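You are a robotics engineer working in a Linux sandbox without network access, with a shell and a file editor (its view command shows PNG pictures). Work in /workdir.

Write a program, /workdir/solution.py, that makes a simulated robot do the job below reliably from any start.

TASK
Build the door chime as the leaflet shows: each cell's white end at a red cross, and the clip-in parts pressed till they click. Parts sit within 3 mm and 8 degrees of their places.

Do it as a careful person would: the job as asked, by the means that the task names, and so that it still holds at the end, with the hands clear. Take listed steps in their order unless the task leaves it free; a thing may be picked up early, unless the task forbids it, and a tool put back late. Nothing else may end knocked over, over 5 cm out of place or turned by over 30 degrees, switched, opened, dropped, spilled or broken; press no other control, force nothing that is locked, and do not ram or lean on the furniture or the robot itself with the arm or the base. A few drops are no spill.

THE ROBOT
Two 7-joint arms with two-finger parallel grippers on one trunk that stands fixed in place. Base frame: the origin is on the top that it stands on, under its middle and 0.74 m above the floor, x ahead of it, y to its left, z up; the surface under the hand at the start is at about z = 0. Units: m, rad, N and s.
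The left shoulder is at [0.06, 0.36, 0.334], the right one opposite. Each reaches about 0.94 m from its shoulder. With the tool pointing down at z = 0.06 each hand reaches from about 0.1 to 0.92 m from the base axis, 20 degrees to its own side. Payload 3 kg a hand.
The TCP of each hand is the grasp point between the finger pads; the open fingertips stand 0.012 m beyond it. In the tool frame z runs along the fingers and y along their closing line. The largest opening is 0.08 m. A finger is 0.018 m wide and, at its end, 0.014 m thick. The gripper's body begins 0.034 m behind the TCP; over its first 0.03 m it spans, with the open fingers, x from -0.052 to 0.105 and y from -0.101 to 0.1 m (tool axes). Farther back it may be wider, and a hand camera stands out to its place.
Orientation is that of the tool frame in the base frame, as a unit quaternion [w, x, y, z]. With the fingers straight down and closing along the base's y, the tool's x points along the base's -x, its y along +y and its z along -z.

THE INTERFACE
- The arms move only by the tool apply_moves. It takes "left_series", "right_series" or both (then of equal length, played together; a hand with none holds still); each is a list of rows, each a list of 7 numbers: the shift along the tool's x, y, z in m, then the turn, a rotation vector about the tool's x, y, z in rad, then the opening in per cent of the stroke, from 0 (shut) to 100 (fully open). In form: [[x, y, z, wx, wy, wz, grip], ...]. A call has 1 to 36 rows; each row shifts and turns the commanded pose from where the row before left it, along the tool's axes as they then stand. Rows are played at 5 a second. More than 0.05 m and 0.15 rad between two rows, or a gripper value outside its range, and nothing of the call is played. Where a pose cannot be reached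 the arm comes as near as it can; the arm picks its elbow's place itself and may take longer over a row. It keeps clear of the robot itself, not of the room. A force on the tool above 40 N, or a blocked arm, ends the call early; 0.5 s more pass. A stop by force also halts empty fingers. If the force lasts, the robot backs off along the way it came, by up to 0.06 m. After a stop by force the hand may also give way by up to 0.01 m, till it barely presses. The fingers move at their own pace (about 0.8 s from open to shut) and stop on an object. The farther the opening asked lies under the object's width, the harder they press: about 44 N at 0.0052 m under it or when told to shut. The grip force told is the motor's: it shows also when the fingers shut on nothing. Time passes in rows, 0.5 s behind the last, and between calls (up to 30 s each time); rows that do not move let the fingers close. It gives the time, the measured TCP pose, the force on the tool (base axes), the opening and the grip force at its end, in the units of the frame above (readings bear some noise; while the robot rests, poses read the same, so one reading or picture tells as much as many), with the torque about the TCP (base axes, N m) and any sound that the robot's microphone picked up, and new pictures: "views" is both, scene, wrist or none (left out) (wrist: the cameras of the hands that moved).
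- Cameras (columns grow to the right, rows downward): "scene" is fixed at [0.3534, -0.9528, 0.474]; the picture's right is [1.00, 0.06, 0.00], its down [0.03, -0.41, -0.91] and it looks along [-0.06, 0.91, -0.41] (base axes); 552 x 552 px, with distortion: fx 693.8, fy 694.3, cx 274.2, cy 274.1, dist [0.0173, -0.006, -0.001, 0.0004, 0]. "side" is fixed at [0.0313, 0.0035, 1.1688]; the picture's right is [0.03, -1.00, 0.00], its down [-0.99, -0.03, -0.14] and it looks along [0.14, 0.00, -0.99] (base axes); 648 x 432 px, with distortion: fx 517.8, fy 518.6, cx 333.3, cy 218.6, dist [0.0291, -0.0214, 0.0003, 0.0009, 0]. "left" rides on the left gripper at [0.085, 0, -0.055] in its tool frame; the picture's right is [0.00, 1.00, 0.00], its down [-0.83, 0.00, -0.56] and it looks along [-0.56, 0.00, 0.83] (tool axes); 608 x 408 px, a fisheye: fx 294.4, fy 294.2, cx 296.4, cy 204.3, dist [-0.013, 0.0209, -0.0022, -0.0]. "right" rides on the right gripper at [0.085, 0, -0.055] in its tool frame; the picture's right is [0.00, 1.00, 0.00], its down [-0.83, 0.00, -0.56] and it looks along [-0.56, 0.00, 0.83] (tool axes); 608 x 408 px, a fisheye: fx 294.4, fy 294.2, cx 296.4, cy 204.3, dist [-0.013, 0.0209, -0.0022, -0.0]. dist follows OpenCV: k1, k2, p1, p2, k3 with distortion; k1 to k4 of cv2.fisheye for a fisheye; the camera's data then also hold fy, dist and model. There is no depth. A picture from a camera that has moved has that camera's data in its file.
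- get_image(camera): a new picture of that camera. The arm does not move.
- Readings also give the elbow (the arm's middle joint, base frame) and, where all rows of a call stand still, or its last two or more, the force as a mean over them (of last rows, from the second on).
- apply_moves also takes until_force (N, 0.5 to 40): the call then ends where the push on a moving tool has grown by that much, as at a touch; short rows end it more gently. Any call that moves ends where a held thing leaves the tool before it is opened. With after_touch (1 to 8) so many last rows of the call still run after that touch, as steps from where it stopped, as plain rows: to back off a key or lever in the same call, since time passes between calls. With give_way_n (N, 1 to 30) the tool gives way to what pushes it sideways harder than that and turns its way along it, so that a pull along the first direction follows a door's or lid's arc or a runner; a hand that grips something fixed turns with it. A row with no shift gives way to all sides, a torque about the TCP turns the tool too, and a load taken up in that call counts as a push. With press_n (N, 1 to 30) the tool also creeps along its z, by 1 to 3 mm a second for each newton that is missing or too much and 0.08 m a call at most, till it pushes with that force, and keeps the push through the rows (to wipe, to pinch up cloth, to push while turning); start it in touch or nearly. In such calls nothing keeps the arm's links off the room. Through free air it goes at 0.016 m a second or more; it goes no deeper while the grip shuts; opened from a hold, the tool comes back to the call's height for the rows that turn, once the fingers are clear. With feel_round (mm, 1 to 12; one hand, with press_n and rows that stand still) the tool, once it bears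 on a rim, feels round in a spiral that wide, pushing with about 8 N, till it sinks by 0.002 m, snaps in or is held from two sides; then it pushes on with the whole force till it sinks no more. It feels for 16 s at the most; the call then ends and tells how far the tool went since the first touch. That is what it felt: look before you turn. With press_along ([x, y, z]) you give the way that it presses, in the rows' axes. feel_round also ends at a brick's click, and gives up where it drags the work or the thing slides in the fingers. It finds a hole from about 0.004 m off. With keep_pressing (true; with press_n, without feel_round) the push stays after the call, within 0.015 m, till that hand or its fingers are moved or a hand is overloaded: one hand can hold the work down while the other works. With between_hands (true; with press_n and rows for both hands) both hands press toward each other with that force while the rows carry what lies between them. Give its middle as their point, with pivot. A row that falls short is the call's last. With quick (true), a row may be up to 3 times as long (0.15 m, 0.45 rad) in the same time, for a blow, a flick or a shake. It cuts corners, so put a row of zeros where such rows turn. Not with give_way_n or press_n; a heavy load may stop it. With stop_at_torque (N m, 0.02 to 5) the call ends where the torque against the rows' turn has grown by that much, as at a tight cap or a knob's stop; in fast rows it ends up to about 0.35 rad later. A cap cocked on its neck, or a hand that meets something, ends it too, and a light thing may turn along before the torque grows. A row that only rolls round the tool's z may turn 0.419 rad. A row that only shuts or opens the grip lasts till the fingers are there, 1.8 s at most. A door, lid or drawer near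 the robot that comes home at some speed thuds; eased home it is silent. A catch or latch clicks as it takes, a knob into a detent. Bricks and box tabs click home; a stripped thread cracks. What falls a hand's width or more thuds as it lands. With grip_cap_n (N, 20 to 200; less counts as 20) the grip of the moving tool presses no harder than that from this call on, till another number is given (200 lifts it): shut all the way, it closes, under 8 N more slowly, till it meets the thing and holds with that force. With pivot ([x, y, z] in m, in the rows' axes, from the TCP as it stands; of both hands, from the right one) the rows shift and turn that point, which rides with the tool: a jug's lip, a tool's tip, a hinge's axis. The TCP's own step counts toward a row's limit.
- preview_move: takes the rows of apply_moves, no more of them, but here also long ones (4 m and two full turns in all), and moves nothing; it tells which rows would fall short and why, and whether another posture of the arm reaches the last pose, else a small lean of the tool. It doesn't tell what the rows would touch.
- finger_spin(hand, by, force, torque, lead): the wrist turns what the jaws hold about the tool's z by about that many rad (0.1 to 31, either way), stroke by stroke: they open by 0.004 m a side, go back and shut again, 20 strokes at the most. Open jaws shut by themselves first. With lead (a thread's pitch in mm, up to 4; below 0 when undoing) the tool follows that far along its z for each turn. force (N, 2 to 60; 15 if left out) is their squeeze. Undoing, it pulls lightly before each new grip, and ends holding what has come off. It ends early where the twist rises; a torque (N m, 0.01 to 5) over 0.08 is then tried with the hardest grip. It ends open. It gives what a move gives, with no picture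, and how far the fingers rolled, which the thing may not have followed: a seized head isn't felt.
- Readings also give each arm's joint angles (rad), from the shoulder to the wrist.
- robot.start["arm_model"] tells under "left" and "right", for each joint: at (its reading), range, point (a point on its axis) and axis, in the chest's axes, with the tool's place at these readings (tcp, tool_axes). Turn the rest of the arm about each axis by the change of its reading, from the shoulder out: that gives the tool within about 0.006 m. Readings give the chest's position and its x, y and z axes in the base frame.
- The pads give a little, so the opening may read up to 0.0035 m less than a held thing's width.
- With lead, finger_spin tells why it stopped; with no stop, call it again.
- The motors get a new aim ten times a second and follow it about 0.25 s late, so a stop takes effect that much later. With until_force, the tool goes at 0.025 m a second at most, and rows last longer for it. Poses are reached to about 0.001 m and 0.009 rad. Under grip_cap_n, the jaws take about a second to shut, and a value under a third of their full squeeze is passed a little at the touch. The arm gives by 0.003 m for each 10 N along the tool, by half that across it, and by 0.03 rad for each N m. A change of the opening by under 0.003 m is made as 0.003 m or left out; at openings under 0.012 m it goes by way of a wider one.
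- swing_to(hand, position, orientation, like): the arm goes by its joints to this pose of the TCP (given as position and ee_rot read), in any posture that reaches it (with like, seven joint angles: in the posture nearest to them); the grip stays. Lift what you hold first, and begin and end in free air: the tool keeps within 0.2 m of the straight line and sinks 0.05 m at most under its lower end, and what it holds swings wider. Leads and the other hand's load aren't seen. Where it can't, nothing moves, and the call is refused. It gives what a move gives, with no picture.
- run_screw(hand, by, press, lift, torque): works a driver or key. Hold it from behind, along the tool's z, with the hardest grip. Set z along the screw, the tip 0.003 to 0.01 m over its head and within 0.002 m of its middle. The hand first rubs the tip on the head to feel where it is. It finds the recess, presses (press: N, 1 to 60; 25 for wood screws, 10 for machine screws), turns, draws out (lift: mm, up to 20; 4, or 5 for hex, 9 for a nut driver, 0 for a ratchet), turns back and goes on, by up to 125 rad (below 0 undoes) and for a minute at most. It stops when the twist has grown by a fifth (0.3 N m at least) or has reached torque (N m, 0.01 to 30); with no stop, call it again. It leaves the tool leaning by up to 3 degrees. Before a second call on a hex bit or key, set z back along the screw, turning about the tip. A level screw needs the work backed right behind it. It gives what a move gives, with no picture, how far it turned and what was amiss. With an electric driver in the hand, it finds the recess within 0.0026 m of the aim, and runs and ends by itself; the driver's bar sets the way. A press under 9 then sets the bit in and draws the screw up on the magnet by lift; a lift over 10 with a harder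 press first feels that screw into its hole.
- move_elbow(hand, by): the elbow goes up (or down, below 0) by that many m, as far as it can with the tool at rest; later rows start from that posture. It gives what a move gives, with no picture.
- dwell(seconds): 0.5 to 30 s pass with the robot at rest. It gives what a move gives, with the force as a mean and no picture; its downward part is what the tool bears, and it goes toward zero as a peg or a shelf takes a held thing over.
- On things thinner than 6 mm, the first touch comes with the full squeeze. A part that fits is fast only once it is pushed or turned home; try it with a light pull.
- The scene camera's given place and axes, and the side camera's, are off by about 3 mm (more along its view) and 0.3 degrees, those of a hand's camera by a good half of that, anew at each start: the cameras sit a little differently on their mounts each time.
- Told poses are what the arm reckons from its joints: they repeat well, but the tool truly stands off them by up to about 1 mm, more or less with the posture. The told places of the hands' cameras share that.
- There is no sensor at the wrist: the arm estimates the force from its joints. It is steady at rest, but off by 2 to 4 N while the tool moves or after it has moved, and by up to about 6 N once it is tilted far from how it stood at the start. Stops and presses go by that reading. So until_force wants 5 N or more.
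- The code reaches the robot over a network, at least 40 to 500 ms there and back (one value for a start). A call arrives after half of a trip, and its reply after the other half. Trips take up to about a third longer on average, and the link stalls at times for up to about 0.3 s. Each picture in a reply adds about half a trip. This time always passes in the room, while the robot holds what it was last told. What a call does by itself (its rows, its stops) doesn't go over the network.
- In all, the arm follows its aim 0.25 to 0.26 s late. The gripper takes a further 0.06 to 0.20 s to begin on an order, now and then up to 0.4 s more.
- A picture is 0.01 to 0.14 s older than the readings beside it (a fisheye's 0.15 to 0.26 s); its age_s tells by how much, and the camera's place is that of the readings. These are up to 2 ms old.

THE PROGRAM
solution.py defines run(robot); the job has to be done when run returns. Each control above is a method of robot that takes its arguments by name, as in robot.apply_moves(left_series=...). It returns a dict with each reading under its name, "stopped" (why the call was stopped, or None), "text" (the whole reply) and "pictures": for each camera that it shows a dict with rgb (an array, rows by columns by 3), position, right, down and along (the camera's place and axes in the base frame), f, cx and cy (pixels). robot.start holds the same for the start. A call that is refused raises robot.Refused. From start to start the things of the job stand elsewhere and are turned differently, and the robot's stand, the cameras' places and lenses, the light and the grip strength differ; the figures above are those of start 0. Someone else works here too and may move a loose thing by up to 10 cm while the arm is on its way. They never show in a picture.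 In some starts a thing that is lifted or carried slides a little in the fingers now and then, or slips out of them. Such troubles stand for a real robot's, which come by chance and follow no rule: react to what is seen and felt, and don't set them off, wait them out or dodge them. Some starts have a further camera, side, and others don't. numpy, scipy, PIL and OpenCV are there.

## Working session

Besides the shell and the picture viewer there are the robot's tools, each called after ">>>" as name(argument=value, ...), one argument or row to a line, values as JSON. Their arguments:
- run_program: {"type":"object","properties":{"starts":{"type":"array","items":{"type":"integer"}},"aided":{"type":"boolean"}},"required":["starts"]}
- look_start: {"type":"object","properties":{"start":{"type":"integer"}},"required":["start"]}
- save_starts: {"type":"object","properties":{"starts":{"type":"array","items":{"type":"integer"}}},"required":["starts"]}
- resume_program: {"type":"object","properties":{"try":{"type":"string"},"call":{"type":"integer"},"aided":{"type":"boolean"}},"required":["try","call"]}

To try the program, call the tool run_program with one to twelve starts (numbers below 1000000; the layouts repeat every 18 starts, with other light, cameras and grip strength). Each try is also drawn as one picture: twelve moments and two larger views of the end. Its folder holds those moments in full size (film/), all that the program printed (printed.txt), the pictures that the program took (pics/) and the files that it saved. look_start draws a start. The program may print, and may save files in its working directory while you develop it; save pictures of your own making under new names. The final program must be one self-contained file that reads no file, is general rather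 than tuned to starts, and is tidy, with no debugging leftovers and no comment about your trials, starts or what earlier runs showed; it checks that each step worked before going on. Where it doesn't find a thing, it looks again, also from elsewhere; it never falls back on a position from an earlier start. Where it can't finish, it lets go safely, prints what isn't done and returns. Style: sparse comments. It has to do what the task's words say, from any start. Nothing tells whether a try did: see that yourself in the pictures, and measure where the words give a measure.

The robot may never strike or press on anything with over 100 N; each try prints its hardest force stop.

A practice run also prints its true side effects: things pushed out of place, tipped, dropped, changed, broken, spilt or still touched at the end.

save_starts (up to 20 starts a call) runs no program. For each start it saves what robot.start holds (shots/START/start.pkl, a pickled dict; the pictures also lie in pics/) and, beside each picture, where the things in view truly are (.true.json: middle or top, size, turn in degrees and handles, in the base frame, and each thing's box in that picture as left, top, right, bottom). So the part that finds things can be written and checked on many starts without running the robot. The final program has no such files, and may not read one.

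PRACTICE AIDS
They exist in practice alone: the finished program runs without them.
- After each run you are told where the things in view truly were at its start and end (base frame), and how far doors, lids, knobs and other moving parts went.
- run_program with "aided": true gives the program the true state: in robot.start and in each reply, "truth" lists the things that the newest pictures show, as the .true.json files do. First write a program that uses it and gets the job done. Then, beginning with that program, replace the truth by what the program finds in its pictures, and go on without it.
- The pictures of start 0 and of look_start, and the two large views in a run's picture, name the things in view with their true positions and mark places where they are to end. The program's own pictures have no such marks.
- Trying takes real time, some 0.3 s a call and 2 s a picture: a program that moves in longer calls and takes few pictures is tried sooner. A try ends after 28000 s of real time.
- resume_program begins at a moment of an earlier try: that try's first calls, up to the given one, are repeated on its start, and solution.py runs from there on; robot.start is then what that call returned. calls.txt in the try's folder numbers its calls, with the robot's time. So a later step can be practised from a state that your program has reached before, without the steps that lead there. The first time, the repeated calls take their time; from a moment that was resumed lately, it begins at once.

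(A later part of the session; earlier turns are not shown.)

```bash
cd /workdir; cat src/a_geom.py src/b_models.py
```

```text
"""Builds the door chime: finds each part with the hand cameras, stands it up and presses it into its place."""
import collections
import contextlib
import functools
import itertools

import cv2
import numpy as np
from scipy.spatial.transform import Rotation

MM = 0.001
DEG = np.pi / 180
EX, EY, EZ = np.eye(3)


# ---------------------------------------------------------------- geometry

def rot(vector):
    return Rotation.from_rotvec(vector).as_matrix()


def frame(place=(0, 0, 0), axes=None):
    pose = np.eye(4)
    pose[:3, 3] = place
    if axes is not None:
        pose[:3, :3] = axes
    return pose


def inverse(pose):
    return frame(-pose[:3, :3].T @ pose[:3, 3], pose[:3, :3].T)


def apply(pose, points):
    return np.asarray(points) @ pose[:3, :3].T + pose[:3, 3]


def shifted(pose, by):
    return frame(by) @ pose


def nudged(pose, step):
    """The pose after a shift (step[:3]) and a turn about its own origin (step[3:]), both in outer axes."""
    return frame(pose[:3, 3] + step[:3], rot(step[3:]) @ pose[:3, :3])


def step_between(start, end):
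    turn = Rotation.from_matrix(end[:3, :3] @ start[:3, :3].T).as_rotvec()
    return np.r_[end[:3, 3] - start[:3, 3], turn]


def gap(start, end):
    step = step_between(start, end)
    return np.linalg.norm(step[:3]), np.linalg.norm(step[3:])


def yawed(yaw, axes=np.eye(3)):
    return rot(yaw * EZ) @ axes


def unit(vectors):
    return vectors / (np.linalg.norm(vectors, axis=-1, keepdims=True) + 1e-12)


class Prism:
    """A convex outline drawn out along one axis; sizes in mm. The outline's axes follow that axis cyclically."""

    def __init__(self, outline, axis, span, paint, traced=True, solid=True):
        outline = np.array(outline, float)
        count = len(outline)
        ends = [np.roll(np.c_[np.full(count, end), outline], axis, 1) for end in span]
        self.corners = np.vstack(ends) * MM
        this, after = np.arange(count), (np.arange(count) + 1) % count
        self.edges = self.corners[np.r_[np.c_[this, after], np.c_[this, after] + count, np.c_[this, this + count]]]
        along = np.eye(3)[axis]
        normals = np.vstack([unit(np.cross(self.corners[after] - self.corners[this], along)), along, along])
        on_plane = self.corners[np.r_[this, 0, count]]
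        normals *= np.sign(np.sum(normals * (on_plane - self.corners.mean(0)), 1))[:, None]
        self.planes = np.c_[normals, np.sum(normals * on_plane, 1)]
        self.paint, self.traced, self.solid = paint, traced, solid


def block(x, y, z, paint, **options):
    return Prism([(x[0], y[0]), (x[1], y[0]), (x[1], y[1]), (x[0], y[1])], 2, z, paint, **options)


def rod(axis, middle, radius, span, paint, sides=20, **options):
    angles = (np.arange(sides) + 0.5) * 2 * np.pi / sides
    outline = np.c_[np.cos(angles), np.sin(angles)] * radius * 2 / (1 + np.cos(np.pi / sides)) + middle
    return Prism(outline, axis, span, paint, **options)


def about(half, middle=0.0):
    return middle - half, middle + half


class Shape:
    """A rigid thing made of prisms."""

    def __init__(self, prisms):
        self.prisms = prisms
        sizes = [len(prism.planes) for prism in prisms]
        self.first, self.owner = np.cumsum([0] + sizes[:-1]), np.repeat(np.arange(len(prisms)), sizes)
        self.planes = np.vstack([prism.planes for prism in prisms])
        self.paint = np.repeat([PAINTS.index(prism.paint) for prism in prisms], sizes)
        self.corners = np.vstack([prism.corners for prism in prisms])
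        self.bounds = np.array([(prism.corners.min(0), prism.corners.max(0)) for prism in prisms if prism.solid])
        self.middle = (self.corners.min(0) + self.corners.max(0)) / 2
        self.radius = np.linalg.norm(self.corners - self.middle, axis=1).max()

    def edge_points(self, spacing):
        """Points on the traced edges, and the edges' directions there."""
        edges = np.vstack([prism.edges for prism in self.prisms if prism.traced])
        runs = edges[:, 1] - edges[:, 0]
        counts = np.round(np.linalg.norm(runs, axis=1) / spacing + 0.2).astype(int)
        which = np.repeat(np.arange(len(edges)), counts)
        share = (np.arange(len(which)) - np.repeat(np.cumsum(counts) - counts, counts) + 0.5) / counts[which]
        return edges[which, 0] + runs[which] * share[:, None], unit(runs[which])

    def cast(self, origin, rays):
        """How far each ray goes till it meets the shape, and the face that it meets."""
        depth, face = np.full(len(rays), np.inf), np.zeros(len(rays), int)
        near = np.flatnonzero(np.linalg.norm(np.cross(rays, self.middle - origin), axis=1) < self.radius)
        for chunk in np.array_split(near, len(near) // 2000 + 1):
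            slope = rays[chunk] @ self.planes[:, :3].T + 1e-12
            reach = (self.planes[:, 3] - self.planes[:, :3] @ origin) / slope
            entering = np.where(slope < 0, reach, -np.inf)
            enter = np.maximum.reduceat(entering, self.first, axis=1)
            leave = np.minimum.reduceat(np.where(slope > 0, reach, np.inf), self.first, axis=1)
            enter = np.where((enter < leave) & (enter > 0), enter, np.inf)
            depth[chunk] = enter.min(1)
            face[chunk] = np.where(self.owner == enter.argmin(1)[:, None], entering, -np.inf).argmax(1)
        return depth, face


# ---------------------------------------------------------------- the kit and the hand (sizes in mm)

# Each paint as seen on a top face and on a side face, with the picture balanced on the table's wood.
COLOURS = {
    "unknown": ((128, 128, 128), (128, 128, 128)), "wood": ((170, 130, 80), (95, 68, 34)),
    "mat": ((45, 85, 65), (28, 50, 35)), "white": ((225, 215, 192), (135, 116, 90)),
    "grey": ((86, 88, 90), (42, 32, 25)), "black": ((34, 31, 32), (27, 18, 7)),
    "red": ((188, 58, 24), (102, 26, 3)), "green": ((37, 123, 54), (21, 62, 11)),
    "yellow": ((222, 172, 26), (146, 102, 3)), "blue": ((27, 83, 163), (24, 45, 82)),
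    "copper": ((185, 84, 17), (118, 48, 3)), "brass": ((200, 150, 25), (120, 75, 12)),
    "steel": ((175, 165, 160), (108, 78, 34)),
}
PAINTS = list(COLOURS)
UNKNOWN, WOOD, MAT, WHITE, GREY = range(5)
SHADES = np.array(list(COLOURS.values()), float)
CAMERA = frame((0.085, 0, -0.055), rot(-34.3 * DEG * EY) @ rot(90 * DEG * EZ))
FINGERTIP = 12.3 * MM
BEVEL = 0.2 * MM
PLATE_TOP = 7 * MM
RACK_FLOOR, TRAY_FLOOR = 6 * MM, 4 * MM


def pocket(u, v, half_u, half_v, rim=6.0, lined=True):
    prisms = []
    for side in (1, -1):
        profile = [(0, 0), (2.8, 0), (2.8, rim), (1.5, rim), (0, rim - 1.5)]
        prisms.append(Prism([(v + side * (half_v + out), z) for out, z in profile], 0, about(half_u + 2.8, u), "white"))
        prisms.append(Prism([(z, u + side * (half_u + out)) for out, z in profile], 1, about(half_v + 2.8, v), "white"))
    return prisms + lined * [block(about(half_u, u), about(half_v, v), (0, rim - 1.5), "grey", solid=False)]


def plate_shape():
    arc = [(112 + 8 * np.cos(angle), 84 + 8 * np.sin(angle)) for angle in np.radians([0, 30, 60, 90])]
    half = arc + [(-x, y) for x, y in arc[::-1]]
    prisms = [Prism(half + [(-x, -y) for x, y in half], 2, (-5, 0), "white"),
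              block(about(142), about(107), (-7, -5), "mat", traced=False, solid=False),
              block(about(7, 83), about(4.6), (0, 27), "white"), block(about(4, 83), about(2.5), (27, 36), "white")]
    for u, v, half_u, half_v in [(-79, 0, 12, 30), (-27, 0, 12, 30), (19, 0, 7, 24), (0, 77, 31, 10), (0, -77, 42, 10)]:
        prisms += pocket(u, v, half_u + 0.3, half_v + 0.3)
    for side in (1, -1):
        prisms += pocket(side * 46.9, 50, 8.3, 9.3) + pocket(side * 55.2, -50, 8.3, 9.3) + pocket(83, side * 21, 25.5, 13.3, 9.0, False)
        prisms += [block(about(3, side * u), about(5, v), (0, 18), "white") for u, v in ((89, 50), (104, -50))]
        prisms += [block(about(0.5, 83 + end), about(5, side * 21), (8, 18), "steel", traced=False) for end in (26.4, -26.4)]
        for u, half_u, half_v, paint in ((15, 6.9, 1.8, "red"), (15, 1.8, 6.9, "red"), (-15, 6, 1.8, "black")):
            prisms.append(block(about(half_u, 83 + side * u), about(half_v, side * 21), (0, 0.05), paint, solid=False))
    return Shape(prisms)


def hand_shape(opening):
    """The hand with some margin, as it hides things from its own camera."""
    half = opening / 2 / MM
    prisms = [block(about(27), about(104), (-110, -32), "unknown")]
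    for side in (1, -1):
        prisms.append(block(about(10.5), (side * (half - 1), side * (half + 15)), (-6.5, 14), "unknown"))
        shank = [(side * (half + y), z) for y, z in ((2, -5), (16, 2), (29, -24), (29, -34), (8, -34))]
        prisms.append(Prism(shank, 0, about(12), "unknown"))
    return Shape(prisms)


class Kind:
    """A sort of part. Its origin is the middle of its underside as it sits in the chime.

    body: the half sizes of the box in which the fingers take it; rests: the axes that may point up, the likeliest
    first; seat_grip: the closing axis and the height of the grasp point for putting it in; let_go: how far above
    its seat it is released."""

    def __init__(self, name, prisms, paint, body, rests, seat_grip, reversible=True, clips=True, let_go=0.0):
        self.name, self.shape, self.paint, self.clips = name, Shape(prisms), PAINTS.index(paint), clips
        self.body = np.array(body) * MM
        self.centre = self.body[2] * EZ
        self.rests, self.seat_axis, self.seat_height = rests, seat_grip[0], seat_grip[1] * MM
        self.let_go = let_go * MM
        self.top = max(high[2] for low, high in self.shape.bounds if low[1] < 14 * MM and high[1] > -14 * MM)
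        self.twins = [np.eye(4)] + reversible * [frame(axes=yawed(np.pi))]

    def resting(self, up, yaw, place, floor=0.0):
        """Its pose with that axis up and its centre over the place."""
        along = EX if abs(up[0]) < 0.5 else EY
        axes = yawed(yaw, np.array([along, np.cross(up, along), up]))
        height = floor + self.centre @ up - (self.shape.corners @ up).min()
        return frame(np.r_[place[:2], height] - axes @ self.centre, axes)


def resonator(name, half):
    prisms = [block(about(half), about(10), (0, 34), "grey"), rod(1, (22, 0), 7.5, about(10.05), "black", solid=False)]
    return Kind(name, prisms, "grey", (half, 10, 17), (EY, EZ, EX, -EZ), (1, 26))


def tone_bar(name, half, paint):
    return Kind(name, [block(about(half), about(1.5), (0, 26), paint)], paint, (half, 1.5, 13), (EZ, EY), (1, 30), clips=False, let_go=6)


COIL = Kind("coil", [block(about(12), about(30), (0, 6.6), "black"), rod(1, (20, 0), 11.4, about(22), "copper"),
                     block(about(11.8), (22, 26), (6.6, 32.5), "black"), block(about(11.8), (-26, -22), (6.6, 32.5), "black"),
                     rod(1, (20, 0), 2.3, about(42), "steel", 8, traced=False)],
            "copper", (12, 26, 16.25), (EX, EZ, -EZ), (0, 24))
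TERMINAL = Kind("terminal block", [block(about(7), about(24), (0, 20), "green")]
                + [rod(2, (0, y), 3.7, (20, 22), "steel", 10, traced=False) for y in (-15, 0, 15)],
                "green", (7, 24, 11), (EX, EZ, -EZ, EY), (0, 20.5))
CELL = Kind("cell", [rod(0, (0, 13), 13, (-24.6, 11.5), "blue", 24), rod(0, (0, 13), 13, (11.5, 24.3), "white", 24)],
            "blue", (25, 13, 13), (EZ, EX, -EX), (0, 32), reversible=False, clips=False)
STRAP = Kind("strap", [block(about(9), (side * 2.8, side * 32), (0, 12), "yellow") for side in (1, -1)]
             + [block((side * 4.3, side * 9), about(2.8), (0, 12), "yellow") for side in (1, -1)]
             + [block(about(4.3), about(2.8), (0.1, 11.9), "black", solid=False)],
             "yellow", (9, 32, 6), (EZ, EX, EY), (0, 14.5))
MOUNT = Kind("bar mount", [block(about(8), about(9), (0, 11), "red")]
             + [Prism([(side * y, z) for y, z in ((1.75, 11), (9, 11), (9, 23), (3.75, 23), (1.75, 21))], 0, about(8), "red")
                for side in (1, -1)],
             "red", (8, 9, 11.5), (EX, EZ, EY, -EZ), (0, 21))
SHORT_RESONATOR, LONG_RESONATOR = resonator("short resonator", 31), resonator("long resonator", 42)
SHORT_BAR, LONG_BAR = tone_bar("short tone bar", 85, "steel"), tone_bar("long tone bar", 100, "brass")
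BARS = (SHORT_BAR, LONG_BAR)
PLATE = plate_shape()
LEAFLET = Shape([Prism([(0, 0), (193, 0), (145, 265)], 0, about(210), "unknown")])

# The leaflet's steps in order: the part, its place on the plate and its turn there.
STEPS = [(kind, frame(np.array(place) * MM, yawed(turn))) for kind, place, turn in [
    (COIL, (-79, 0, 0), 0), (COIL, (-27, 0, 0), 0), (TERMINAL, (19, 0, 0), 0),
    (CELL, (83, 21, 0), 0), (CELL, (83, -21, 0), np.pi), (STRAP, (83, 0, 27), 0),
    (LONG_RESONATOR, (0, -77, 0), 0), (SHORT_RESONATOR, (0, 77, 0), 0),
    (MOUNT, (55.2, -50, 0), 0), (MOUNT, (-55.2, -50, 0), 0), (MOUNT, (46.9, 50, 0), 0), (MOUNT, (-46.9, 50, 0), 0),
    (LONG_BAR, (0, -50, 11), 0), (SHORT_BAR, (0, 50, 11), 0)]]
KIT = collections.Counter(kind for kind, _ in STEPS)
```

```bash
cd /workdir; cat src/c_view.py src/c_wfind.py
```

```text
# ---------------------------------------------------------------- pictures

FIXED = 1e-6


def tone(colours):
    """Log colour with the brightness played down, so that shade counts less than paint."""
    logs = np.log(np.maximum(colours, 0) + 14)
    return logs - 0.55 * logs.mean(-1, keepdims=True)


def paint_cost(colours, paint):
    """How unlike the paint the colours are, allowing for any shade from a bright top to a dim side."""
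    top, side = tone(SHADES[paint, 0]), tone(SHADES[paint, 1])
    away, run = tone(colours) - top, side - top
    share = np.clip(np.sum(away * run, -1) / (np.sum(run ** 2, -1) + 1e-9), -0.4, 1.4)
    return np.where(paint == UNKNOWN, 0.3, np.linalg.norm(away - share[..., None] * run, axis=-1))


@functools.cache
def paint_table():
    """The likeliest paint for each colour, in steps of four."""
    colours = np.indices((64, 64, 64)).transpose(1, 2, 3, 0) * 4 + 1.5
    return np.argmin([paint_cost(colours, paint) for paint in range(len(PAINTS))], 0).astype(np.uint8)


def balanced(image):
    red, green, blue = np.log(image[::4, ::4].reshape(-1, 3) + 1).T
    wood = (green > 3.8) & (np.abs(red - green - 0.27) < 0.2) & (np.abs(green - blue - 0.5) < 0.25)
    if wood.sum() < 200:
        return image
    return image * (SHADES[WOOD, 0] / np.median(image[::4, ::4].reshape(-1, 3)[wood], 0)).astype(np.float32)


class View:
    """One picture from a hand's fisheye camera."""

    def __init__(self, picture, tool, opening, mount):
        self.image = balanced(picture["rgb"].astype(np.float32))
        self.focal = np.array([picture["f"], picture["fy"]])
        self.centre = np.array([picture["cx"], picture["cy"]])
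        self.dist = np.array(picture["dist"], float)
        self.tool, self.hand, self.mount = tool, hand_shape(opening), mount

    @property
    def pose(self):
        return self.tool @ self.mount

    def paints(self):
        """The paint that each pixel seems to have."""
        colours = np.clip(cv2.GaussianBlur(self.image, (0, 0), 0.8), 0, 255).astype(int) // 4
        return paint_table()[colours[..., 0], colours[..., 1], colours[..., 2]]

    def wood(self):
        red, green, blue = np.log(cv2.GaussianBlur(self.image, (0, 0), 0.8) + 1).transpose(2, 0, 1)
        wood = (np.abs(red - green - 0.29) < 0.14) & (np.abs(green - blue + 0.4 * green - 2.5) < 0.21)
        return cv2.morphologyEx(wood.astype(np.float32), cv2.MORPH_OPEN, np.ones((5, 5), np.uint8))

    def expected(self, scene):
        """The paint that the scene would show at each pixel."""
        height, width = self.image.shape[:2]
        pixels = np.stack(np.meshgrid(np.arange(1, width, 4) + 0.5, np.arange(1, height, 4) + 0.5), -1)
        paints = self.render(self.rays(pixels.reshape(-1, 2)), scene)[1].reshape(pixels.shape[:2]) * self.covers(pixels)
        return cv2.resize(paints.astype(np.uint8), (width, height), interpolation=cv2.INTER_NEAREST)

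    def bend(self, angle):
        return angle * np.polyval(np.r_[self.dist[::-1], 1], angle ** 2)

    def project(self, points):
        local = apply(inverse(self.pose), points)
        radius = np.linalg.norm(local[..., :2], axis=-1) + 1e-12
        scale = self.bend(np.arctan2(radius, local[..., 2])) / radius
        return self.centre + self.focal * local[..., :2] * scale[..., None]

    def rays(self, pixels):
        flat = (pixels - self.centre) / self.focal
        radius = np.linalg.norm(flat, axis=-1) + 1e-12
        angle = radius.copy()
        for _ in range(4):
            angle -= self.bend(angle) - radius
        return np.concatenate([flat * (np.sin(angle) / radius)[..., None], np.cos(angle)[..., None]], -1) @ self.pose[:3, :3].T

    def covers(self, pixels, border=3):
        size = np.array(self.image.shape[1::-1])
        return (np.all((pixels > border) & (pixels < size - 1 - border), -1)
                & (np.linalg.norm((pixels - self.centre) / self.focal, axis=-1) < 1.0))

    def sample(self, pixels, image=None):
        grid = pixels.astype(np.float32).reshape(len(pixels), -1, 2)
        colours = cv2.remap(self.image if image is None else image, grid, None, cv2.INTER_CUBIC, borderMode=cv2.BORDER_REPLICATE)
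        return colours.reshape(*pixels.shape[:-1], -1)

    def render(self, rays, scene):
        """Depth, paint and colour of what each ray meets: the table, the hand, or one of the scene's (shape, pose)."""
        origin = self.pose[:3, 3]
        depth = origin[2] / np.maximum(-rays[:, 2], 1e-6)
        paint, rise = np.where(depth < 1.0, WOOD, UNKNOWN), np.ones(len(rays))
        for shape, pose in scene + [(self.hand, self.tool)]:
            reach, face = shape.cast(apply(inverse(pose), origin), rays @ pose[:3, :3])
            nearer = reach < depth + 8 * MM * (paint == WOOD)
            depth[nearer], paint[nearer], rise[nearer] = reach[nearer], shape.paint[face[nearer]], shape.planes[face[nearer], :3] @ pose[2, :3]
        return depth, paint, shaded(paint, rise)

    def render_over(self, rays, shape, pose, behind):
        """Draws one more shape into a rendering; also tells which rays meet it."""
        depth, paint, colour = behind
        reach, face = shape.cast(apply(inverse(pose), self.pose[:3, 3]), rays @ pose[:3, :3])
        met = reach < depth + np.where(paint == UNKNOWN, 0, 4 * MM)
        own = shaded(shape.paint[face], shape.planes[face, :3] @ pose[2, :3])
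        return np.where(met, reach, np.inf), np.where(met, shape.paint[face], paint), np.where(met[:, None], own, colour), met


def shaded(paint, rise):
    return SHADES[paint, 1] + (SHADES[paint, 0] - SHADES[paint, 1]) * np.clip(rise, 0, 1)[:, None]


class Outline:
    """The edges of a shape that a view should show, and where the picture has them."""

    def __init__(self, view, shape, pose, others, spacing=4.0):
        self.view = view
        origin = view.pose[:3, 3]
        pixel = np.linalg.norm(apply(pose, shape.middle) - origin) / view.focal[0]
        points, runs = shape.edge_points(spacing * pixel)
        keep = view.covers(view.project(apply(pose, points)), 6)
        points, runs = points[keep], runs[keep]
        rays = apply(pose, points) - origin
        across = unit(np.cross(runs @ pose[:3, :3].T, rays))
        behind = view.render(unit(rays), others)
        sides = [view.render_over(unit(rays + across * side * 2e-5), shape, pose, behind) for side in (1, -1)]
        (depth_a, paint_a, colour_a, met_a), (depth_b, paint_b, colour_b, met_b) = sides
        points = points + across @ pose[:3, :3] * BEVEL * (1.0 * met_a - met_b)[:, None]
        contrast = tone(colour_a) - tone(colour_b)
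        keep = np.abs(np.minimum(depth_a, depth_b) - np.linalg.norm(rays, axis=1)) < 1.2 * MM
        keep &= (np.linalg.norm(contrast, axis=1) > 0.2) & (paint_a != UNKNOWN) & (paint_b != UNKNOWN)
        self.points, self.fold, self.contrast = points[keep], (paint_a == paint_b)[keep], unit(contrast[keep])
        self.own_side, self.own_paint = met_a[keep], np.where(met_a, paint_a, paint_b)[keep]
        here = apply(pose, self.points)
        run = unit(view.project(here + runs[keep] @ pose[:3, :3].T * 1e-4) - view.project(here))
        self.normals = run[:, ::-1] * [1, -1]
        self.normals *= np.sign(np.sum(self.normals * (view.project(here + across[keep] * 1e-4) - view.project(here)), 1))[:, None]

    def search(self, pose, reach):
        """Looks along each normal, up to reach pixels, for the strongest step of the expected kind."""
        start = self.view.project(apply(pose, self.points))
        self.found, self.strength = start, np.zeros(len(start))
        if not len(start):
            return
        offsets = np.arange(-reach - 2.5, reach + 2.6, 0.5)
        line = start[:, None] + self.normals[:, None] * offsets[:, None]
        run = self.normals[:, None, ::-1] * [1, -1]
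        colours = sum(self.view.sample(line + run * side) for side in (-1, 0, 1)) / 3
        inside = np.where(self.own_side[:, None, None], colours[:, 8:], colours[:, :-8])
        offsets, colours = offsets[4:-4], colours[:, 2:-2]
        change = tone(colours[:, 4:]) - tone(colours[:, :-4])
        likeness = np.clip(np.einsum("nkc,nc->nk", unit(change), self.contrast) * 2, 0, 1)
        likeness *= np.clip(2 - paint_cost(inside, self.own_paint[:, None]) / 0.35, 0, 1)
        light = 130 * (np.maximum(colours, 0) / 130) ** 1.5
        slope = np.linalg.norm(light[:, 4:] - light[:, :-4], axis=2)
        middle = slope[:, 1:-1]
        peak = (middle >= slope[:, :-2]) & (middle > slope[:, 2:])
        worth = peak * np.sqrt(middle * np.linalg.norm(change, axis=2)[:, 1:-1]) * likeness[:, 1:-1]
        best = np.argmax(worth * np.exp(-0.5 * (offsets[1:-1] / reach) ** 2), 1)
        rows = np.arange(len(best))
        before, top, after = (slope[rows, best + k] for k in range(3))
        offset = offsets[best + 1] + 0.25 * (after - before) / np.maximum(2 * top - before - after, 1e-6) * (worth[rows, best] > 0)
        self.found = start + self.normals * offset[:, None]
        self.strength = np.clip((worth[rows, best] - 0.4) / 1.6, 0, 1) * np.where(self.fold, 0.5, 1)

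    def misfit(self, pose):
        return np.sum((self.view.project(apply(pose, self.points)) - self.found) * self.normals, 1)


def robust_step(misfits, count, weights, scale, pull, sigma):
    """One Gauss-Newton step for misfits(step) in pixels; pull +- sigma is what the step should be otherwise."""
    now = misfits(np.zeros(count))
    slopes = np.stack([(misfits(step) - now) / 1e-5 for step in np.eye(count) * 1e-5], 1)
    step = np.zeros(count)
    for _ in range(4):
        weight = weights / (1 + ((now + slopes @ step) / scale) ** 2) ** 2 / scale ** 2
        normal = slopes.T @ (slopes * weight[:, None]) + np.diag(sigma ** -2.0)
        step = np.linalg.solve(normal, pull / sigma ** 2 - slopes.T @ (weight * now))
    return step


def fit(views, shape, pose, others, sigma, reaches=(6, 3, 2), axes=np.eye(3)):
    """Refines a pose on the pictures' edges. sigma: how far it may shift along and turn about the given axes.

    Returns the pose, and the share of the expected edges that the pictures show."""
    start, basis, sigma = pose, np.kron(np.eye(2), axes), np.array(sigma, float)
    for reach in reaches:
        outlines = [Outline(view, shape, pose, others) for view in views]
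        for _ in range(2):
            for outline in outlines:
                outline.search(pose, reach)
            weights = np.concatenate([outline.strength for outline in outlines])
            if len(weights) < 8:
                return pose, 0.0

            def misfits(step):
                return np.concatenate([outline.misfit(nudged(pose, basis @ step)) for outline in outlines])
            pull = basis.T @ step_between(pose, start)
            pose = nudged(pose, basis @ robust_step(misfits, 6, weights, reach / 2, pull, sigma))
    plain = ~np.concatenate([outline.fold for outline in outlines])
    shown = (np.abs(misfits(np.zeros(6))) < 1) * np.minimum(2 * weights, 1)
    return pose, float(shown[plain].sum() / max(plain.sum(), 8))


def calibrate(views, plate, others):
    """Fits the camera's place on its hand, and the plate's place and turn, to views of the plate from several sides."""
    mount, moved = views[0].mount, np.zeros(9)
    sigma = np.array([5 * MM, 5 * MM, FIXED, FIXED, FIXED, 0.05] + 3 * [2 * MM])

    def misfits(step):
        for view in views:
            view.mount = shifted(mount, (moved + step)[6:])
        return np.concatenate([outline.misfit(nudged(plate, (moved + step)[:6])) for outline in outlines])

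    for reach in (8, 5, 3, 2):
        outlines = [Outline(view, PLATE, nudged(plate, moved[:6]), others, 8.0) for view in views]
        for outline in outlines:
            outline.search(nudged(plate, moved[:6]), reach)
        moved = moved + robust_step(misfits, 9, np.concatenate([outline.strength for outline in outlines]), reach / 2, -moved, sigma)
        misfits(np.zeros(9))
    return views[0].mount, nudged(plate, moved[:6])


def bar_end(view, kind, pose):
    """How far along the tool's x a held bar's end lies beyond where the pose has it; None if no end shows."""
    ends = apply(inverse(view.tool) @ pose, np.outer((1, -1), kind.body[0] * EX) + 2 * kind.centre)
    offsets = np.arange(-14, 14, 0.1) * MM
    points = ends[ends[:, 0].argmax()] + offsets[:, None, None] * EX + np.outer((-0.5, 0, 0.5), EY) * MM
    tones = tone(view.sample(view.project(apply(view.tool, points))).mean(1))
    change = np.linalg.norm(tones[6:] - tones[:-6], axis=1)
    first = np.argmax(change > max(0.3 * change.max(), 0.1))
    return offsets[first + 3 + change[first:first + 6].argmax()] if change.max() > 0.1 and first else None


# ---------------------------------------------------------------- finding things

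ON_TABLE = (8 * MM, 8 * MM, FIXED, FIXED, FIXED, 0.2)
ASKEW = (8 * MM, 8 * MM, 6 * MM, 0.3, 0.3, 0.3)


def blobs(view, kind, expected):
    """How far off, and where, a view has patches of a part's paint that are not expected there."""
    accounted = cv2.dilate(np.isin(expected, (UNKNOWN, kind.paint)).astype(np.uint8), np.ones((5, 5), np.uint8))
    mask = cv2.morphologyEx(((view.paints == kind.paint) & (accounted == 0)).astype(np.uint8), cv2.MORPH_OPEN, np.ones((3, 3), np.uint8))
    _, _, stats, centres = cv2.connectedComponentsWithStats(mask)
    places = []
    for area, ray in zip(stats[1:, cv2.CC_STAT_AREA], view.rays(centres[1:])):
        distance = (view.pose[2, 3] - 0.015) / max(-ray[2], 1e-3)
        faces = 4 * kind.body.prod() / kind.body
        if distance < 0.65 and 0.25 * faces.min() < area * (distance / view.focal[0]) ** 2 < 2.5 * faces.sum():
            places.append((distance, view.pose[:3, 3] + ray * distance))
    return places


class Patch:
    """A square of a view around a place, against which poses of a part are scored."""
    SIZE = 64

    def __init__(self, view, kind, place, others):
        self.view, self.kind = view, kind
        sight = place - view.pose[:3, 3]
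        across = unit(np.cross(sight, view.pose[:3, 1]))
        self.steps = np.array([across, np.cross(unit(sight), across)]) * (2.6 * kind.shape.radius + 0.016) / self.SIZE
        self.rays = unit(sight + (np.indices((self.SIZE, self.SIZE)).reshape(2, -1).T - self.SIZE / 2) @ self.steps)
        self.behind = view.render(self.rays, others)
        pixels = view.project(view.pose[:3, 3] + self.rays)
        colours = view.sample(pixels)
        self.seen = view.covers(pixels) & (self.behind[1] != UNKNOWN)
        cost = paint_cost(colours, self.behind[1])
        plain = self.seen & (cost < 0.12)
        light = np.median(colours[plain].sum(1) / self.behind[2][plain].sum(1)) if plain.sum() > 200 else 1.0
        self.tones = tone(colours / np.clip(light, 0.6, 1.3))
        self.background = np.minimum(cost, 0.4)

    def gains(self, colour):
        """For each pixel, how much better that colour explains it than what lies behind the part."""
        return self.seen * (self.background - np.minimum(np.linalg.norm(self.tones - tone(colour), axis=-1), 0.45) + 0.1)

    def gain(self, pose):
        """The summed gain of the part in that pose, and the area that it covers (square m)."""
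        _, _, colour, met = self.view.render_over(self.rays, self.kind.shape, pose, self.behind)
        return np.array([self.gains(colour)[met].sum(), self.seen[met].sum()]) * np.sum(self.steps[0] ** 2)

    def slide(self, poses):
        """Shifts each pose level to where it explains the most; returns the gains and the shifted poses."""
        shape, origin, size = self.kind.shape, self.view.pose[:3, 3], self.SIZE
        paints, rises = np.repeat(np.unique(shape.paint), 3), np.tile([0, 0.5, 1], len(np.unique(shape.paint)))
        spectra = np.fft.rfft2(self.gains(shaded(paints, rises)[:, None]).reshape(-1, size, size))
        shifts = (np.indices((size, size)).reshape(2, -1).T + size // 2) % size - size // 2
        found = []
        for pose in poses:
            depth, face = shape.cast(apply(inverse(pose), origin), self.rays @ pose[:3, :3])
            rise = np.round(2 * np.clip(shape.planes[face, :3] @ pose[2, :3], 0, 1)) / 2
            masks = np.isfinite(depth) & (shape.paint[face] == paints[:, None]) & (rise == rises[:, None])
            gains = np.fft.irfft2((spectra * np.fft.rfft2(masks.reshape(-1, size, size)).conj()).sum(0)).ravel()
            best = np.argmax(np.where(np.linalg.norm(shifts, axis=1) < size / 4, gains, -np.inf))
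            sight = apply(pose, self.kind.centre) - origin
            moved = sight + shifts[best] @ self.steps
            found.append((gains[best], shifted(pose, moved * sight[2] / moved[2] - sight)))
        return found


class Sighting:
    """A fitted pose of a part. worth: colour evidence; quality: share of edges found; lead: its lead over other poses."""

    def __init__(self, kind, pose, patches, others, sigma, reaches=(5, 3, 2)):
        self.kind, self.sigma = kind, sigma
        self.pose, self.quality = fit([patch.view for patch in patches], kind.shape, pose, others, sigma, reaches)
        gain, area = sum(patch.gain(self.pose) for patch in patches)
        self.match, self.worth, self.lead = gain / max(area, 1e-9), gain * (1 + self.quality), 1.0

    def good(self):
        return self.quality > 0.5 and self.match > (0.05 if self.quality > 0.7 else 0.12)


def turn_between(kind, first, second):
    """The least turn between two poses of a part, leaving out what its symmetry hides."""
    if kind is CELL:
        return np.arccos(np.clip(first[:3, 0] @ second[:3, 0], -1, 1))
    if kind in (STRAP, SHORT_BAR, LONG_BAR):
        return np.arccos(np.clip(np.abs(np.sum(first[:3, :3] * second[:3, :3], 0)).min(), 0, 1))
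    return min(gap(first @ twin, second)[1] for twin in kind.twins)


def identify(views, kind, place, others, floor=0.0, sigma=ON_TABLE, rests=None):
    """Tries every way in which the part can lie at that place; the last view leads."""
    patches = [Patch(view, kind, place, others) for view in views]
    guesses = []
    for up in rests or kind.rests:
        found = patches[-1].slide([kind.resting(up, yaw, place, floor) for yaw in np.arange(0, 360, 10) * DEG])
        gains = np.array([gain for gain, _ in found])
        guesses += [found[peak] for peak in np.flatnonzero((gains >= np.roll(gains, 1)) & (gains > np.roll(gains, -1)))]
    guesses.sort(key=lambda guess: -guess[0])
    sightings = []
    for gain, pose in guesses:
        if len(sightings) < 8 and gain > 0.6 * guesses[0][0] and all(turn_between(kind, pose, s.pose) > 0.3 for s in sightings):
            sightings.append(Sighting(kind, pose, patches, others, sigma))
    if not sightings:
        return None
    best = max(sightings, key=lambda sighting: sighting.worth)
    rivals = [sighting.worth for sighting in sightings if turn_between(kind, sighting.pose, best.pose) > 0.5]
    best.lead = 1 - max(rivals, default=0) / max(best.worth, 1e-9)
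    return best
```

```bash
cd /workdir; cat src/c_xchart.py src/d_arm.py src/e_room.py
```

```text
# ---------------------------------------------------------------- the table from above

# The mix of red, green and blue in which a bar's top edge stands out from wood.
GLINTS = {SHORT_BAR: (-0.47, 0, 1), LONG_BAR: (0.5, 0.5, -1.8)}


def gather(views, images, points, scene=()):
    """What each view's image has at a grid of points, and whether the view shows them."""
    values, shown = [], []
    for view, image in zip(views, images):
        near = np.linalg.norm(points - view.pose[:3, 3], axis=-1) < 0.72
        pixels = np.full(near.shape + (2,), -9, np.float32)
        pixels[near] = view.project(points[near])
        values.append(cv2.remap(image.astype(np.float32), pixels, None, cv2.INTER_LINEAR))
        shown.append(cv2.remap(view.expected(list(scene)), pixels, None, cv2.INTER_NEAREST) != UNKNOWN)
    return np.array(values), np.array(shown)


def averaged(values, shown):
    return (np.sum(values * shown, 0) / np.maximum(shown.sum(0), 1)).astype(np.float32)


def bare(views, points, scene=()):
    """Whether some view sees the table's wood at the points, and whether any view shows them."""
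    wood, shown = gather(views, [view.wood for view in views], points, scene)
    return np.any((wood > 0.5) & shown, 0), shown.any(0)


class Chart:
    """A square in the x-y plane of a pose, in cells of that size."""

    def __init__(self, pose, half, cell):
        self.pose, self.cell, self.middle = pose, cell, round(half / cell)
        cells = np.indices(2 * [2 * self.middle + 1]).transpose(1, 2, 0)
        self.offsets, self.points = (cells - self.middle) * cell, self.places(cells)

    def places(self, cells, yaw=0.0):
        return apply(self.pose, (cells - self.middle) * self.cell @ yawed(yaw).T[:2])

    def morph(self, mask, operation, width):
        disc = cv2.getStructuringElement(cv2.MORPH_ELLIPSE, 2 * [round(width / self.cell / 2) * 2 + 1])
        return cv2.morphologyEx(mask.astype(np.uint8), operation, disc) > 0

    def over(self, values, x, y):
        """For each cell, the mean over a rectangle (mm) beside it."""
        spans = np.array([x, y]) * MM / self.cell
        size = np.round(np.ptp(spans, axis=1) / 2 - 0.01).astype(int) * 2 + 1
        return np.roll(cv2.blur(values, size[::-1].tolist()), -np.round(spans.mean(1)).astype(int), (0, 1))

    def search(self, layers, score, yaws):
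        """The best score of a pattern in the layers, and the pose at which it gets it."""
        found = []
        for yaw in np.radians(yaws):
            turn = cv2.getRotationMatrix2D((self.middle, self.middle), -yaw / DEG, 1)
            scores = score(*(cv2.warpAffine(layer.astype(np.float32), turn, layer.shape) for layer in layers))
            cell = np.array(np.unravel_index(scores.argmax(), scores.shape))
            found.append((scores.max(), frame(self.places(cell, yaw), self.pose[:3, :3] @ yawed(yaw))))
        return max(found, key=lambda option: option[0])


def table_chart(height=0.0):
    return Chart(frame((0.35, 0, height)), 0.9, 2 * MM)


def find_plate(views):
    """Finds the mat's green border, then the plate on it; its pockets tell which way round it lies."""
    chart = table_chart()

    def border(mat):
        return sum(chart.over(mat, about(140), about(6, 99 * side)) + chart.over(mat, about(10, 131 * side), about(105)) for side in (1, -1))
    green = averaged(*gather(views, [view.paints == MAT for view in views], chart.points))
    score, pose = chart.search([green], border, np.arange(0, 180, 3))
    views = sorted(views, key=lambda view: np.linalg.norm(view.pose[:3, 3] - pose[:3, 3]))[:4]
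    fits = [fit(views, PLATE, pose @ frame(PLATE_TOP * EZ, yawed(turn)), [], ON_TABLE, (8, 4, 2)) for turn in (0, np.pi)]
    pose, quality = max(fits, key=lambda option: option[1])
    return pose if score > 1.4 and quality > 0.35 else None


def find_leaflet(views):
    """Finds the leaflet's foot: a wide patch without wood that is pale along its front."""
    chart = table_chart()
    wood, _ = bare(views, chart.points)
    pale = averaged(*gather(views, [view.paints == WHITE for view in views], chart.points))

    def foot(wood, pale):
        sides = sum(chart.over(wood, about(9, 219 * side), (1, 30)) - chart.over(wood, about(9, 201 * side), (1, 30)) for side in (1, -1))
        return chart.over(pale - wood, about(209), (1, 15)) + chart.over(wood, about(209), (-15, -1)) + sides / 4
    score, pose = chart.search([wood, pale], foot, np.arange(-120, -60))
    return pose if score > 1.5 else None


def find_clutter(chart, strange):
    """A box around each patch of strange cells, somewhat higher than it is wide."""
    boxes = []
    count, labels = cv2.connectedComponents(chart.morph(strange, cv2.MORPH_OPEN, 0.016).astype(np.uint8))
    for label in range(1, count):
        middle, size, angle = cv2.minAreaRect(chart.points[labels == label][:, :2].astype(np.float32))
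        half = np.array(size) / 2 + 4 * MM
        boxes.append(Boxes.around([((*-half, 0), (*half, min(3 * half.min(), 0.15)))], frame((*middle, 0), yawed(angle * DEG))))
    return boxes


def find_bar(views, kind, chart, yaws, scene, allowed=True):
    """Finds the top edge of a bar in the chart's plane; also tells how much of its length shows."""
    glints, shown = gather(views, [view.image @ GLINTS[kind] for view in views], chart.points, scene)
    flank = 3 + 3 * chart.cell / MM

    def edge(glint, known):
        beside = np.maximum(*(chart.over(glint, about(0.5), about(1, flank * side)) for side in (1, -1)))
        ridge = np.tanh(np.maximum(chart.over(glint, about(0.5), about(1)) - beside, 0) / 20) - 0.25
        return chart.over(ridge * (chart.over(known, about(1), about(flank + 1)) > 0.99), about(kind.body[0] / MM), about(0.5)) / 0.75
    score, pose = chart.search([averaged(glints, shown), shown.any(0) & allowed], edge, yaws)
    return pose @ frame(-2 * kind.centre), score


# ---------------------------------------------------------------- the arms' kinematics

LINKS = [frame((length, -np.sin(twist) * offset, np.cos(twist) * offset), rot(twist * EX)) for length, offset, twist in zip(
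    (0, 0, 0, 0.0825, -0.0825, 0, 0.088), (0.334, 0, 0.316, 0, 0.384, 0, 0), np.array([0, -1, 1, 1, -1, 1, 1]) * np.pi / 2)]
FLANGE = frame((0, 0, 0.207), rot(np.pi * EZ))
ZERO = np.array([0, 0, 0, 0, 0, np.pi, 0])
DOWN = np.diag([-1.0, 1.0, -1.0])


def spun(angles):
    """Turns about z, as poses."""
    poses = np.zeros(np.shape(angles) + (4, 4)) + np.eye(4)
    poses[..., 0, 0] = poses[..., 1, 1] = np.cos(angles)
    poses[..., 1, 0], poses[..., 0, 1] = np.sin(angles), -np.sin(angles)
    return poses


class Chain:
    """One arm's joints. Angles are those of the link table; readings() gives them as the robot counts them."""

    def __init__(self, side, model):
        mirror = 1 if side == "right" else -1
        self.base = frame((0.06, -0.36 * mirror, 0))
        self.signs = np.array([mirror, 1, mirror, -1, mirror, -1, mirror])
        self.low, self.high = np.sort(self.angles(np.transpose(model["range"])), 0)

    def angles(self, readings):
        return ZERO + self.signs * np.asarray(readings)

    def readings(self, angles):
        return ((angles - ZERO) * self.signs).tolist()

    def links(self, angles):
        """The poses of the seven links and of the tool."""
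        pose, poses, turns = self.base, [], spun(angles)
        for joint, link in enumerate(LINKS):
            pose = pose @ link @ turns[..., joint, :, :]
            poses.append(pose)
        return np.stack(poses + [pose @ FLANGE], -3)

    def slack(self, angles):
        return np.minimum(angles - self.low, self.high - angles).min(-1)

    def postures(self, tool, count=72):
        """All postures that reach a pose of the tool, sampled over the last joint."""
        q7 = np.tile(np.linspace(self.low[6], self.high[6], count), 2)
        wrist = inverse(self.base) @ tool @ inverse(FLANGE) @ spun(-q7) @ inverse(LINKS[6])
        back = np.einsum("nij,ni->nj", wrist[:, :3, :3], LINKS[0][:3, 3] - wrist[:, :3, 3])
        upper, fore = np.hypot(0.316, 0.0825), np.hypot(0.384, 0.0825)
        with np.errstate(invalid="ignore"):
            inner = np.arccos((upper ** 2 + fore ** 2 - np.sum(back ** 2, 1)) / (2 * upper * fore))
            q4 = inner - np.pi - np.arctan2(0.0825, 0.316) - np.arctan2(0.0825, 0.384)
            forearm = LINKS[2] @ LINKS[3] @ spun(q4) @ LINKS[4]
            shoulder = -np.einsum("nij,ni->nj", forearm[:, :3, :3], forearm[:, :3, 3])
            q6 = np.arctan2(back[:, 0], back[:, 1]) + np.repeat([1, -1], count) * np.arccos(shoulder[:, 2] / np.hypot(*back.T[:2]))
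        q6 = (q6 - self.low[5]) % (2 * np.pi) + self.low[5]
        seen = np.einsum("nij,nj->ni", (LINKS[5] @ spun(q6))[:, :3, :3], back) * shoulder[:, :1]
        q5 = -np.arctan2(seen[:, 1], seen[:, 0])
        rest = LINKS[3] @ spun(q4) @ LINKS[4] @ spun(q5) @ LINKS[5] @ spun(q6)
        axes = wrist[:, :3, :3] @ rest[:, :3, :3].transpose(0, 2, 1)
        angles = np.vstack([np.c_[np.arctan2(way * axes[:, 1, 2], way * axes[:, 0, 2]), way * np.arccos(np.clip(axes[:, 2, 2], -1, 1)),
                                  np.arctan2(way * axes[:, 2, 1], -way * axes[:, 2, 0]), q4, q5, q6, q7] for way in (1, -1)])
        return angles[self.slack(angles) > 0]

    def follow(self, angles, tool):
        """The nearest postures that reach a pose close by."""
        for _ in range(3):
            poses = self.links(angles)
            here, axes = poses[:, 7], poses[:, :7, :3, 2]
            slopes = np.concatenate([np.cross(axes, here[:, None, :3, 3] - poses[:, :7, :3, 3]), axes], 2)
            miss = np.c_[tool[:3, 3] - here[:, :3, 3], 0.5 * np.cross(here[:, :3, :3], tool[None, :3, :3], axis=1).sum(2)]
            pull = np.linalg.solve(slopes.transpose(0, 2, 1) @ slopes + 1e-4 * np.eye(6), miss[..., None])
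            angles = angles + (slopes @ pull)[..., 0]
        return angles


# ---------------------------------------------------------------- keeping clear of things

class Boxes:
    """Oriented boxes: their centres, their axes (as rows) and their half sizes."""

    def __init__(self, centres, axes, halves):
        self.centres, self.axes, self.halves = centres, axes, halves

    @staticmethod
    def around(bounds, pose=np.eye(4), margin=0.0):
        bounds = np.array(bounds, float).reshape(-1, 2, 3)
        return Boxes(apply(pose, bounds.mean(1)), np.tile(pose[:3, :3].T, (len(bounds), 1, 1)), np.ptp(bounds, axis=1) / 2 + margin)

    def __add__(self, other):
        return Boxes(np.r_[self.centres, other.centres], np.r_[self.axes, other.axes], np.r_[self.halves, other.halves])

    def __getitem__(self, which):
        return Boxes(self.centres[which], self.axes[which], self.halves[which])

    def carried(self, poses):
        """The boxes at each of the poses, one set after the other."""
        turns = poses[:, :3, :3].transpose(0, 2, 1)
        return Boxes((self.centres @ turns + poses[:, None, :3, 3]).reshape(-1, 3),
                     (self.axes @ turns[:, None]).reshape(-1, 3, 3), np.tile(self.halves, (len(poses), 1)))

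    def distances(self, points):
        local = points @ self.axes.reshape(-1, 3).T - np.einsum("mij,mj->mi", self.axes, self.centres).ravel()
        return np.linalg.norm(np.maximum(np.abs(local).reshape(len(points), -1, 3) - self.halves, 0), axis=-1)

    def lowest(self, up=EZ):
        return self.centres @ up - np.sum(np.abs(self.axes @ up) * self.halves, 1)

    def gaps(self, other):
        """For each box, a lower bound on its distance from the other boxes, up to 4 cm."""
        gaps = np.full(len(self.centres), 0.04)
        near = other.distances(self.centres) - np.linalg.norm(self.halves, axis=1)[:, None] < 0.04
        mine, theirs = np.nonzero(near)
        a, b = self[mine], other[theirs]
        axes = np.concatenate([a.axes, b.axes, unit(np.cross(a.axes[:, :, None], b.axes[:, None]) + 1e-6).reshape(-1, 9, 3)], 1)
        reach = sum(np.abs(axes @ boxes.axes.transpose(0, 2, 1)) @ boxes.halves[..., None] for boxes in (a, b))
        np.minimum.at(gaps, mine, (np.abs(axes @ (b.centres - a.centres)[..., None]) - reach).max(1)[:, 0])
        return gaps


@functools.lru_cache(64)
def hand_boxes(opening):
    half = opening / 2 / MM
    bounds = [((-30, -104, -105), (30, 104, -34)), ((-52, -18, -82), (0, 18, -44)),
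              ((0, -20, -88), (75, 20, -55)), ((70, -22, -85), (99, 22, -49))]
    for side in (1, -1):
        for width, inner, outer, back, tip in ((9, 0, 14.2, 4, 12.3), (9.5, 0, 17, -3, 4), (11, 0, 22, -13, -3), (12, 3, 29, -34, -13)):
            bounds.append(((-width, side * (half + inner), back), (width, side * (half + outer), tip)))
    return Boxes.around(np.array(bounds) * MM)


# The arm as spheres: link (from the shoulder out), place on that link, radius.
SPHERES = np.array([
    (0, 0, -80, 0, 62), (0, 0, -30, 0, 62), (0, 0, 0, -120, 62), (0, 0, 0, -170, 62),
    (1, 0, 0, 30, 62), (1, 0, 0, 80, 62), (1, 0, -120, 0, 62), (1, 0, -170, 0, 62),
    (2, 0, 0, -60, 55), (2, 0, 0, -100, 62), (2, 80, 60, 0, 57), (2, 80, 20, 0, 57),
    (3, 0, 0, 20, 57), (3, 0, 0, 60, 57), (3, -80, 95, 0, 62), (3, -80, 60, 0, 57),
    (4, 0, 0, -220, 62), (4, 0, 50, -180, 52), (4, 0, 80, -130, 38), (4, 0, 88, -70, 38), (4, 0, 35, 0, 58), (4, 0, 75, 0, 58),
    (5, 0, 0, 0, 60), (5, 85, 30, 0, 52), (5, 85, -10, 0, 52), (6, 0, 0, 75, 48), (6, 42, 42, 80, 28), (6, 42, -42, 80, 28)])
SPHERE_LINKS, RADII = SPHERES[:, 0], SPHERES[:, 4] * MM


def column(place, radius, height):
    spoke = Boxes.around([((-radius, -0.414 * radius, 0), (radius, 0.414 * radius, height))])
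    return spoke.carried(np.array([frame(place, yawed(yaw)) for yaw in np.radians([0, 45, 90, 135])]))


TRUNK = Boxes.around([((-0.15, -0.028, 0.084), (0.066, 0.028, 0.1)), ((-0.025, -0.025, 0), (0.025, 0.025, 1.2))]
                     + [((-0.1, y - 0.095, 0), (0.075, y + 0.095, 0.06)) for y in (0.36, -0.36)])
TRUNK = sum([column((0.06, y, 0), *size) for y in (0.36, -0.36) for size in ((0.078, 0.06), (0.066, 0.14))], TRUNK + column((0, 0, 0), 0.047, 0.07))


def spheres(links):
    links = links[:, SPHERE_LINKS]
    return np.einsum("nsij,sj->nsi", links[..., :3, :3], SPHERES[:, 1:4] * MM) + links[..., :3, 3]


class Room:
    """What one arm has to keep clear of: small things in detail and in bulk, large things, and the other arm."""

    def __init__(self, chain, detail, bulk, large, other_links):
        self.chain, self.other = chain, spheres(other_links[None])[0]
        large = large + TRUNK + hand_boxes(0.08)[:4].carried(other_links[None, 7])
        large = Boxes(large.centres, large.axes, large.halves + 5 * MM)
        self.detail, self.bulk = detail + large, bulk + large

    def tool_gaps(self, tools, boxes):
        boxes = boxes.carried(tools)
        return np.minimum(boxes.gaps(self.detail), boxes.lowest()).reshape(len(tools), -1).min(1)

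    def arm_gaps(self, angles, hand):
        """The room that the arm's links have, less a margin, for each posture."""
        links = self.chain.links(angles)
        centres, count = spheres(links), len(angles)
        outer, inner = SPHERE_LINKS >= 2, SPHERE_LINKS <= 1
        moving = centres[:, outer]
        things = np.minimum(self.bulk.distances(moving.reshape(-1, 3)).min(1).reshape(count, -1), moving[..., 2]) - RADII[outer]
        other = np.linalg.norm(centres[:, 4:, None] - self.other, axis=-1) - RADII[4:, None] - RADII - 0.02
        own = np.linalg.norm(centres[:, -10:, None] - centres[:, None, inner], axis=-1) - RADII[-10:, None] - RADII[inner]
        around = np.concatenate([centres[:, inner], np.broadcast_to(self.other, centres.shape)], 1)
        local = (around - links[:, None, 7, :3, 3]) @ links[:, 7, :3, :3]
        tool = hand.distances(local.reshape(-1, 3)).min(1).reshape(count, -1) - np.r_[RADII[inner], RADII + 0.02]
        return np.min([gaps.reshape(count, -1).min(1) for gaps in (things, other, own, tool)], 0) - 0.008
```

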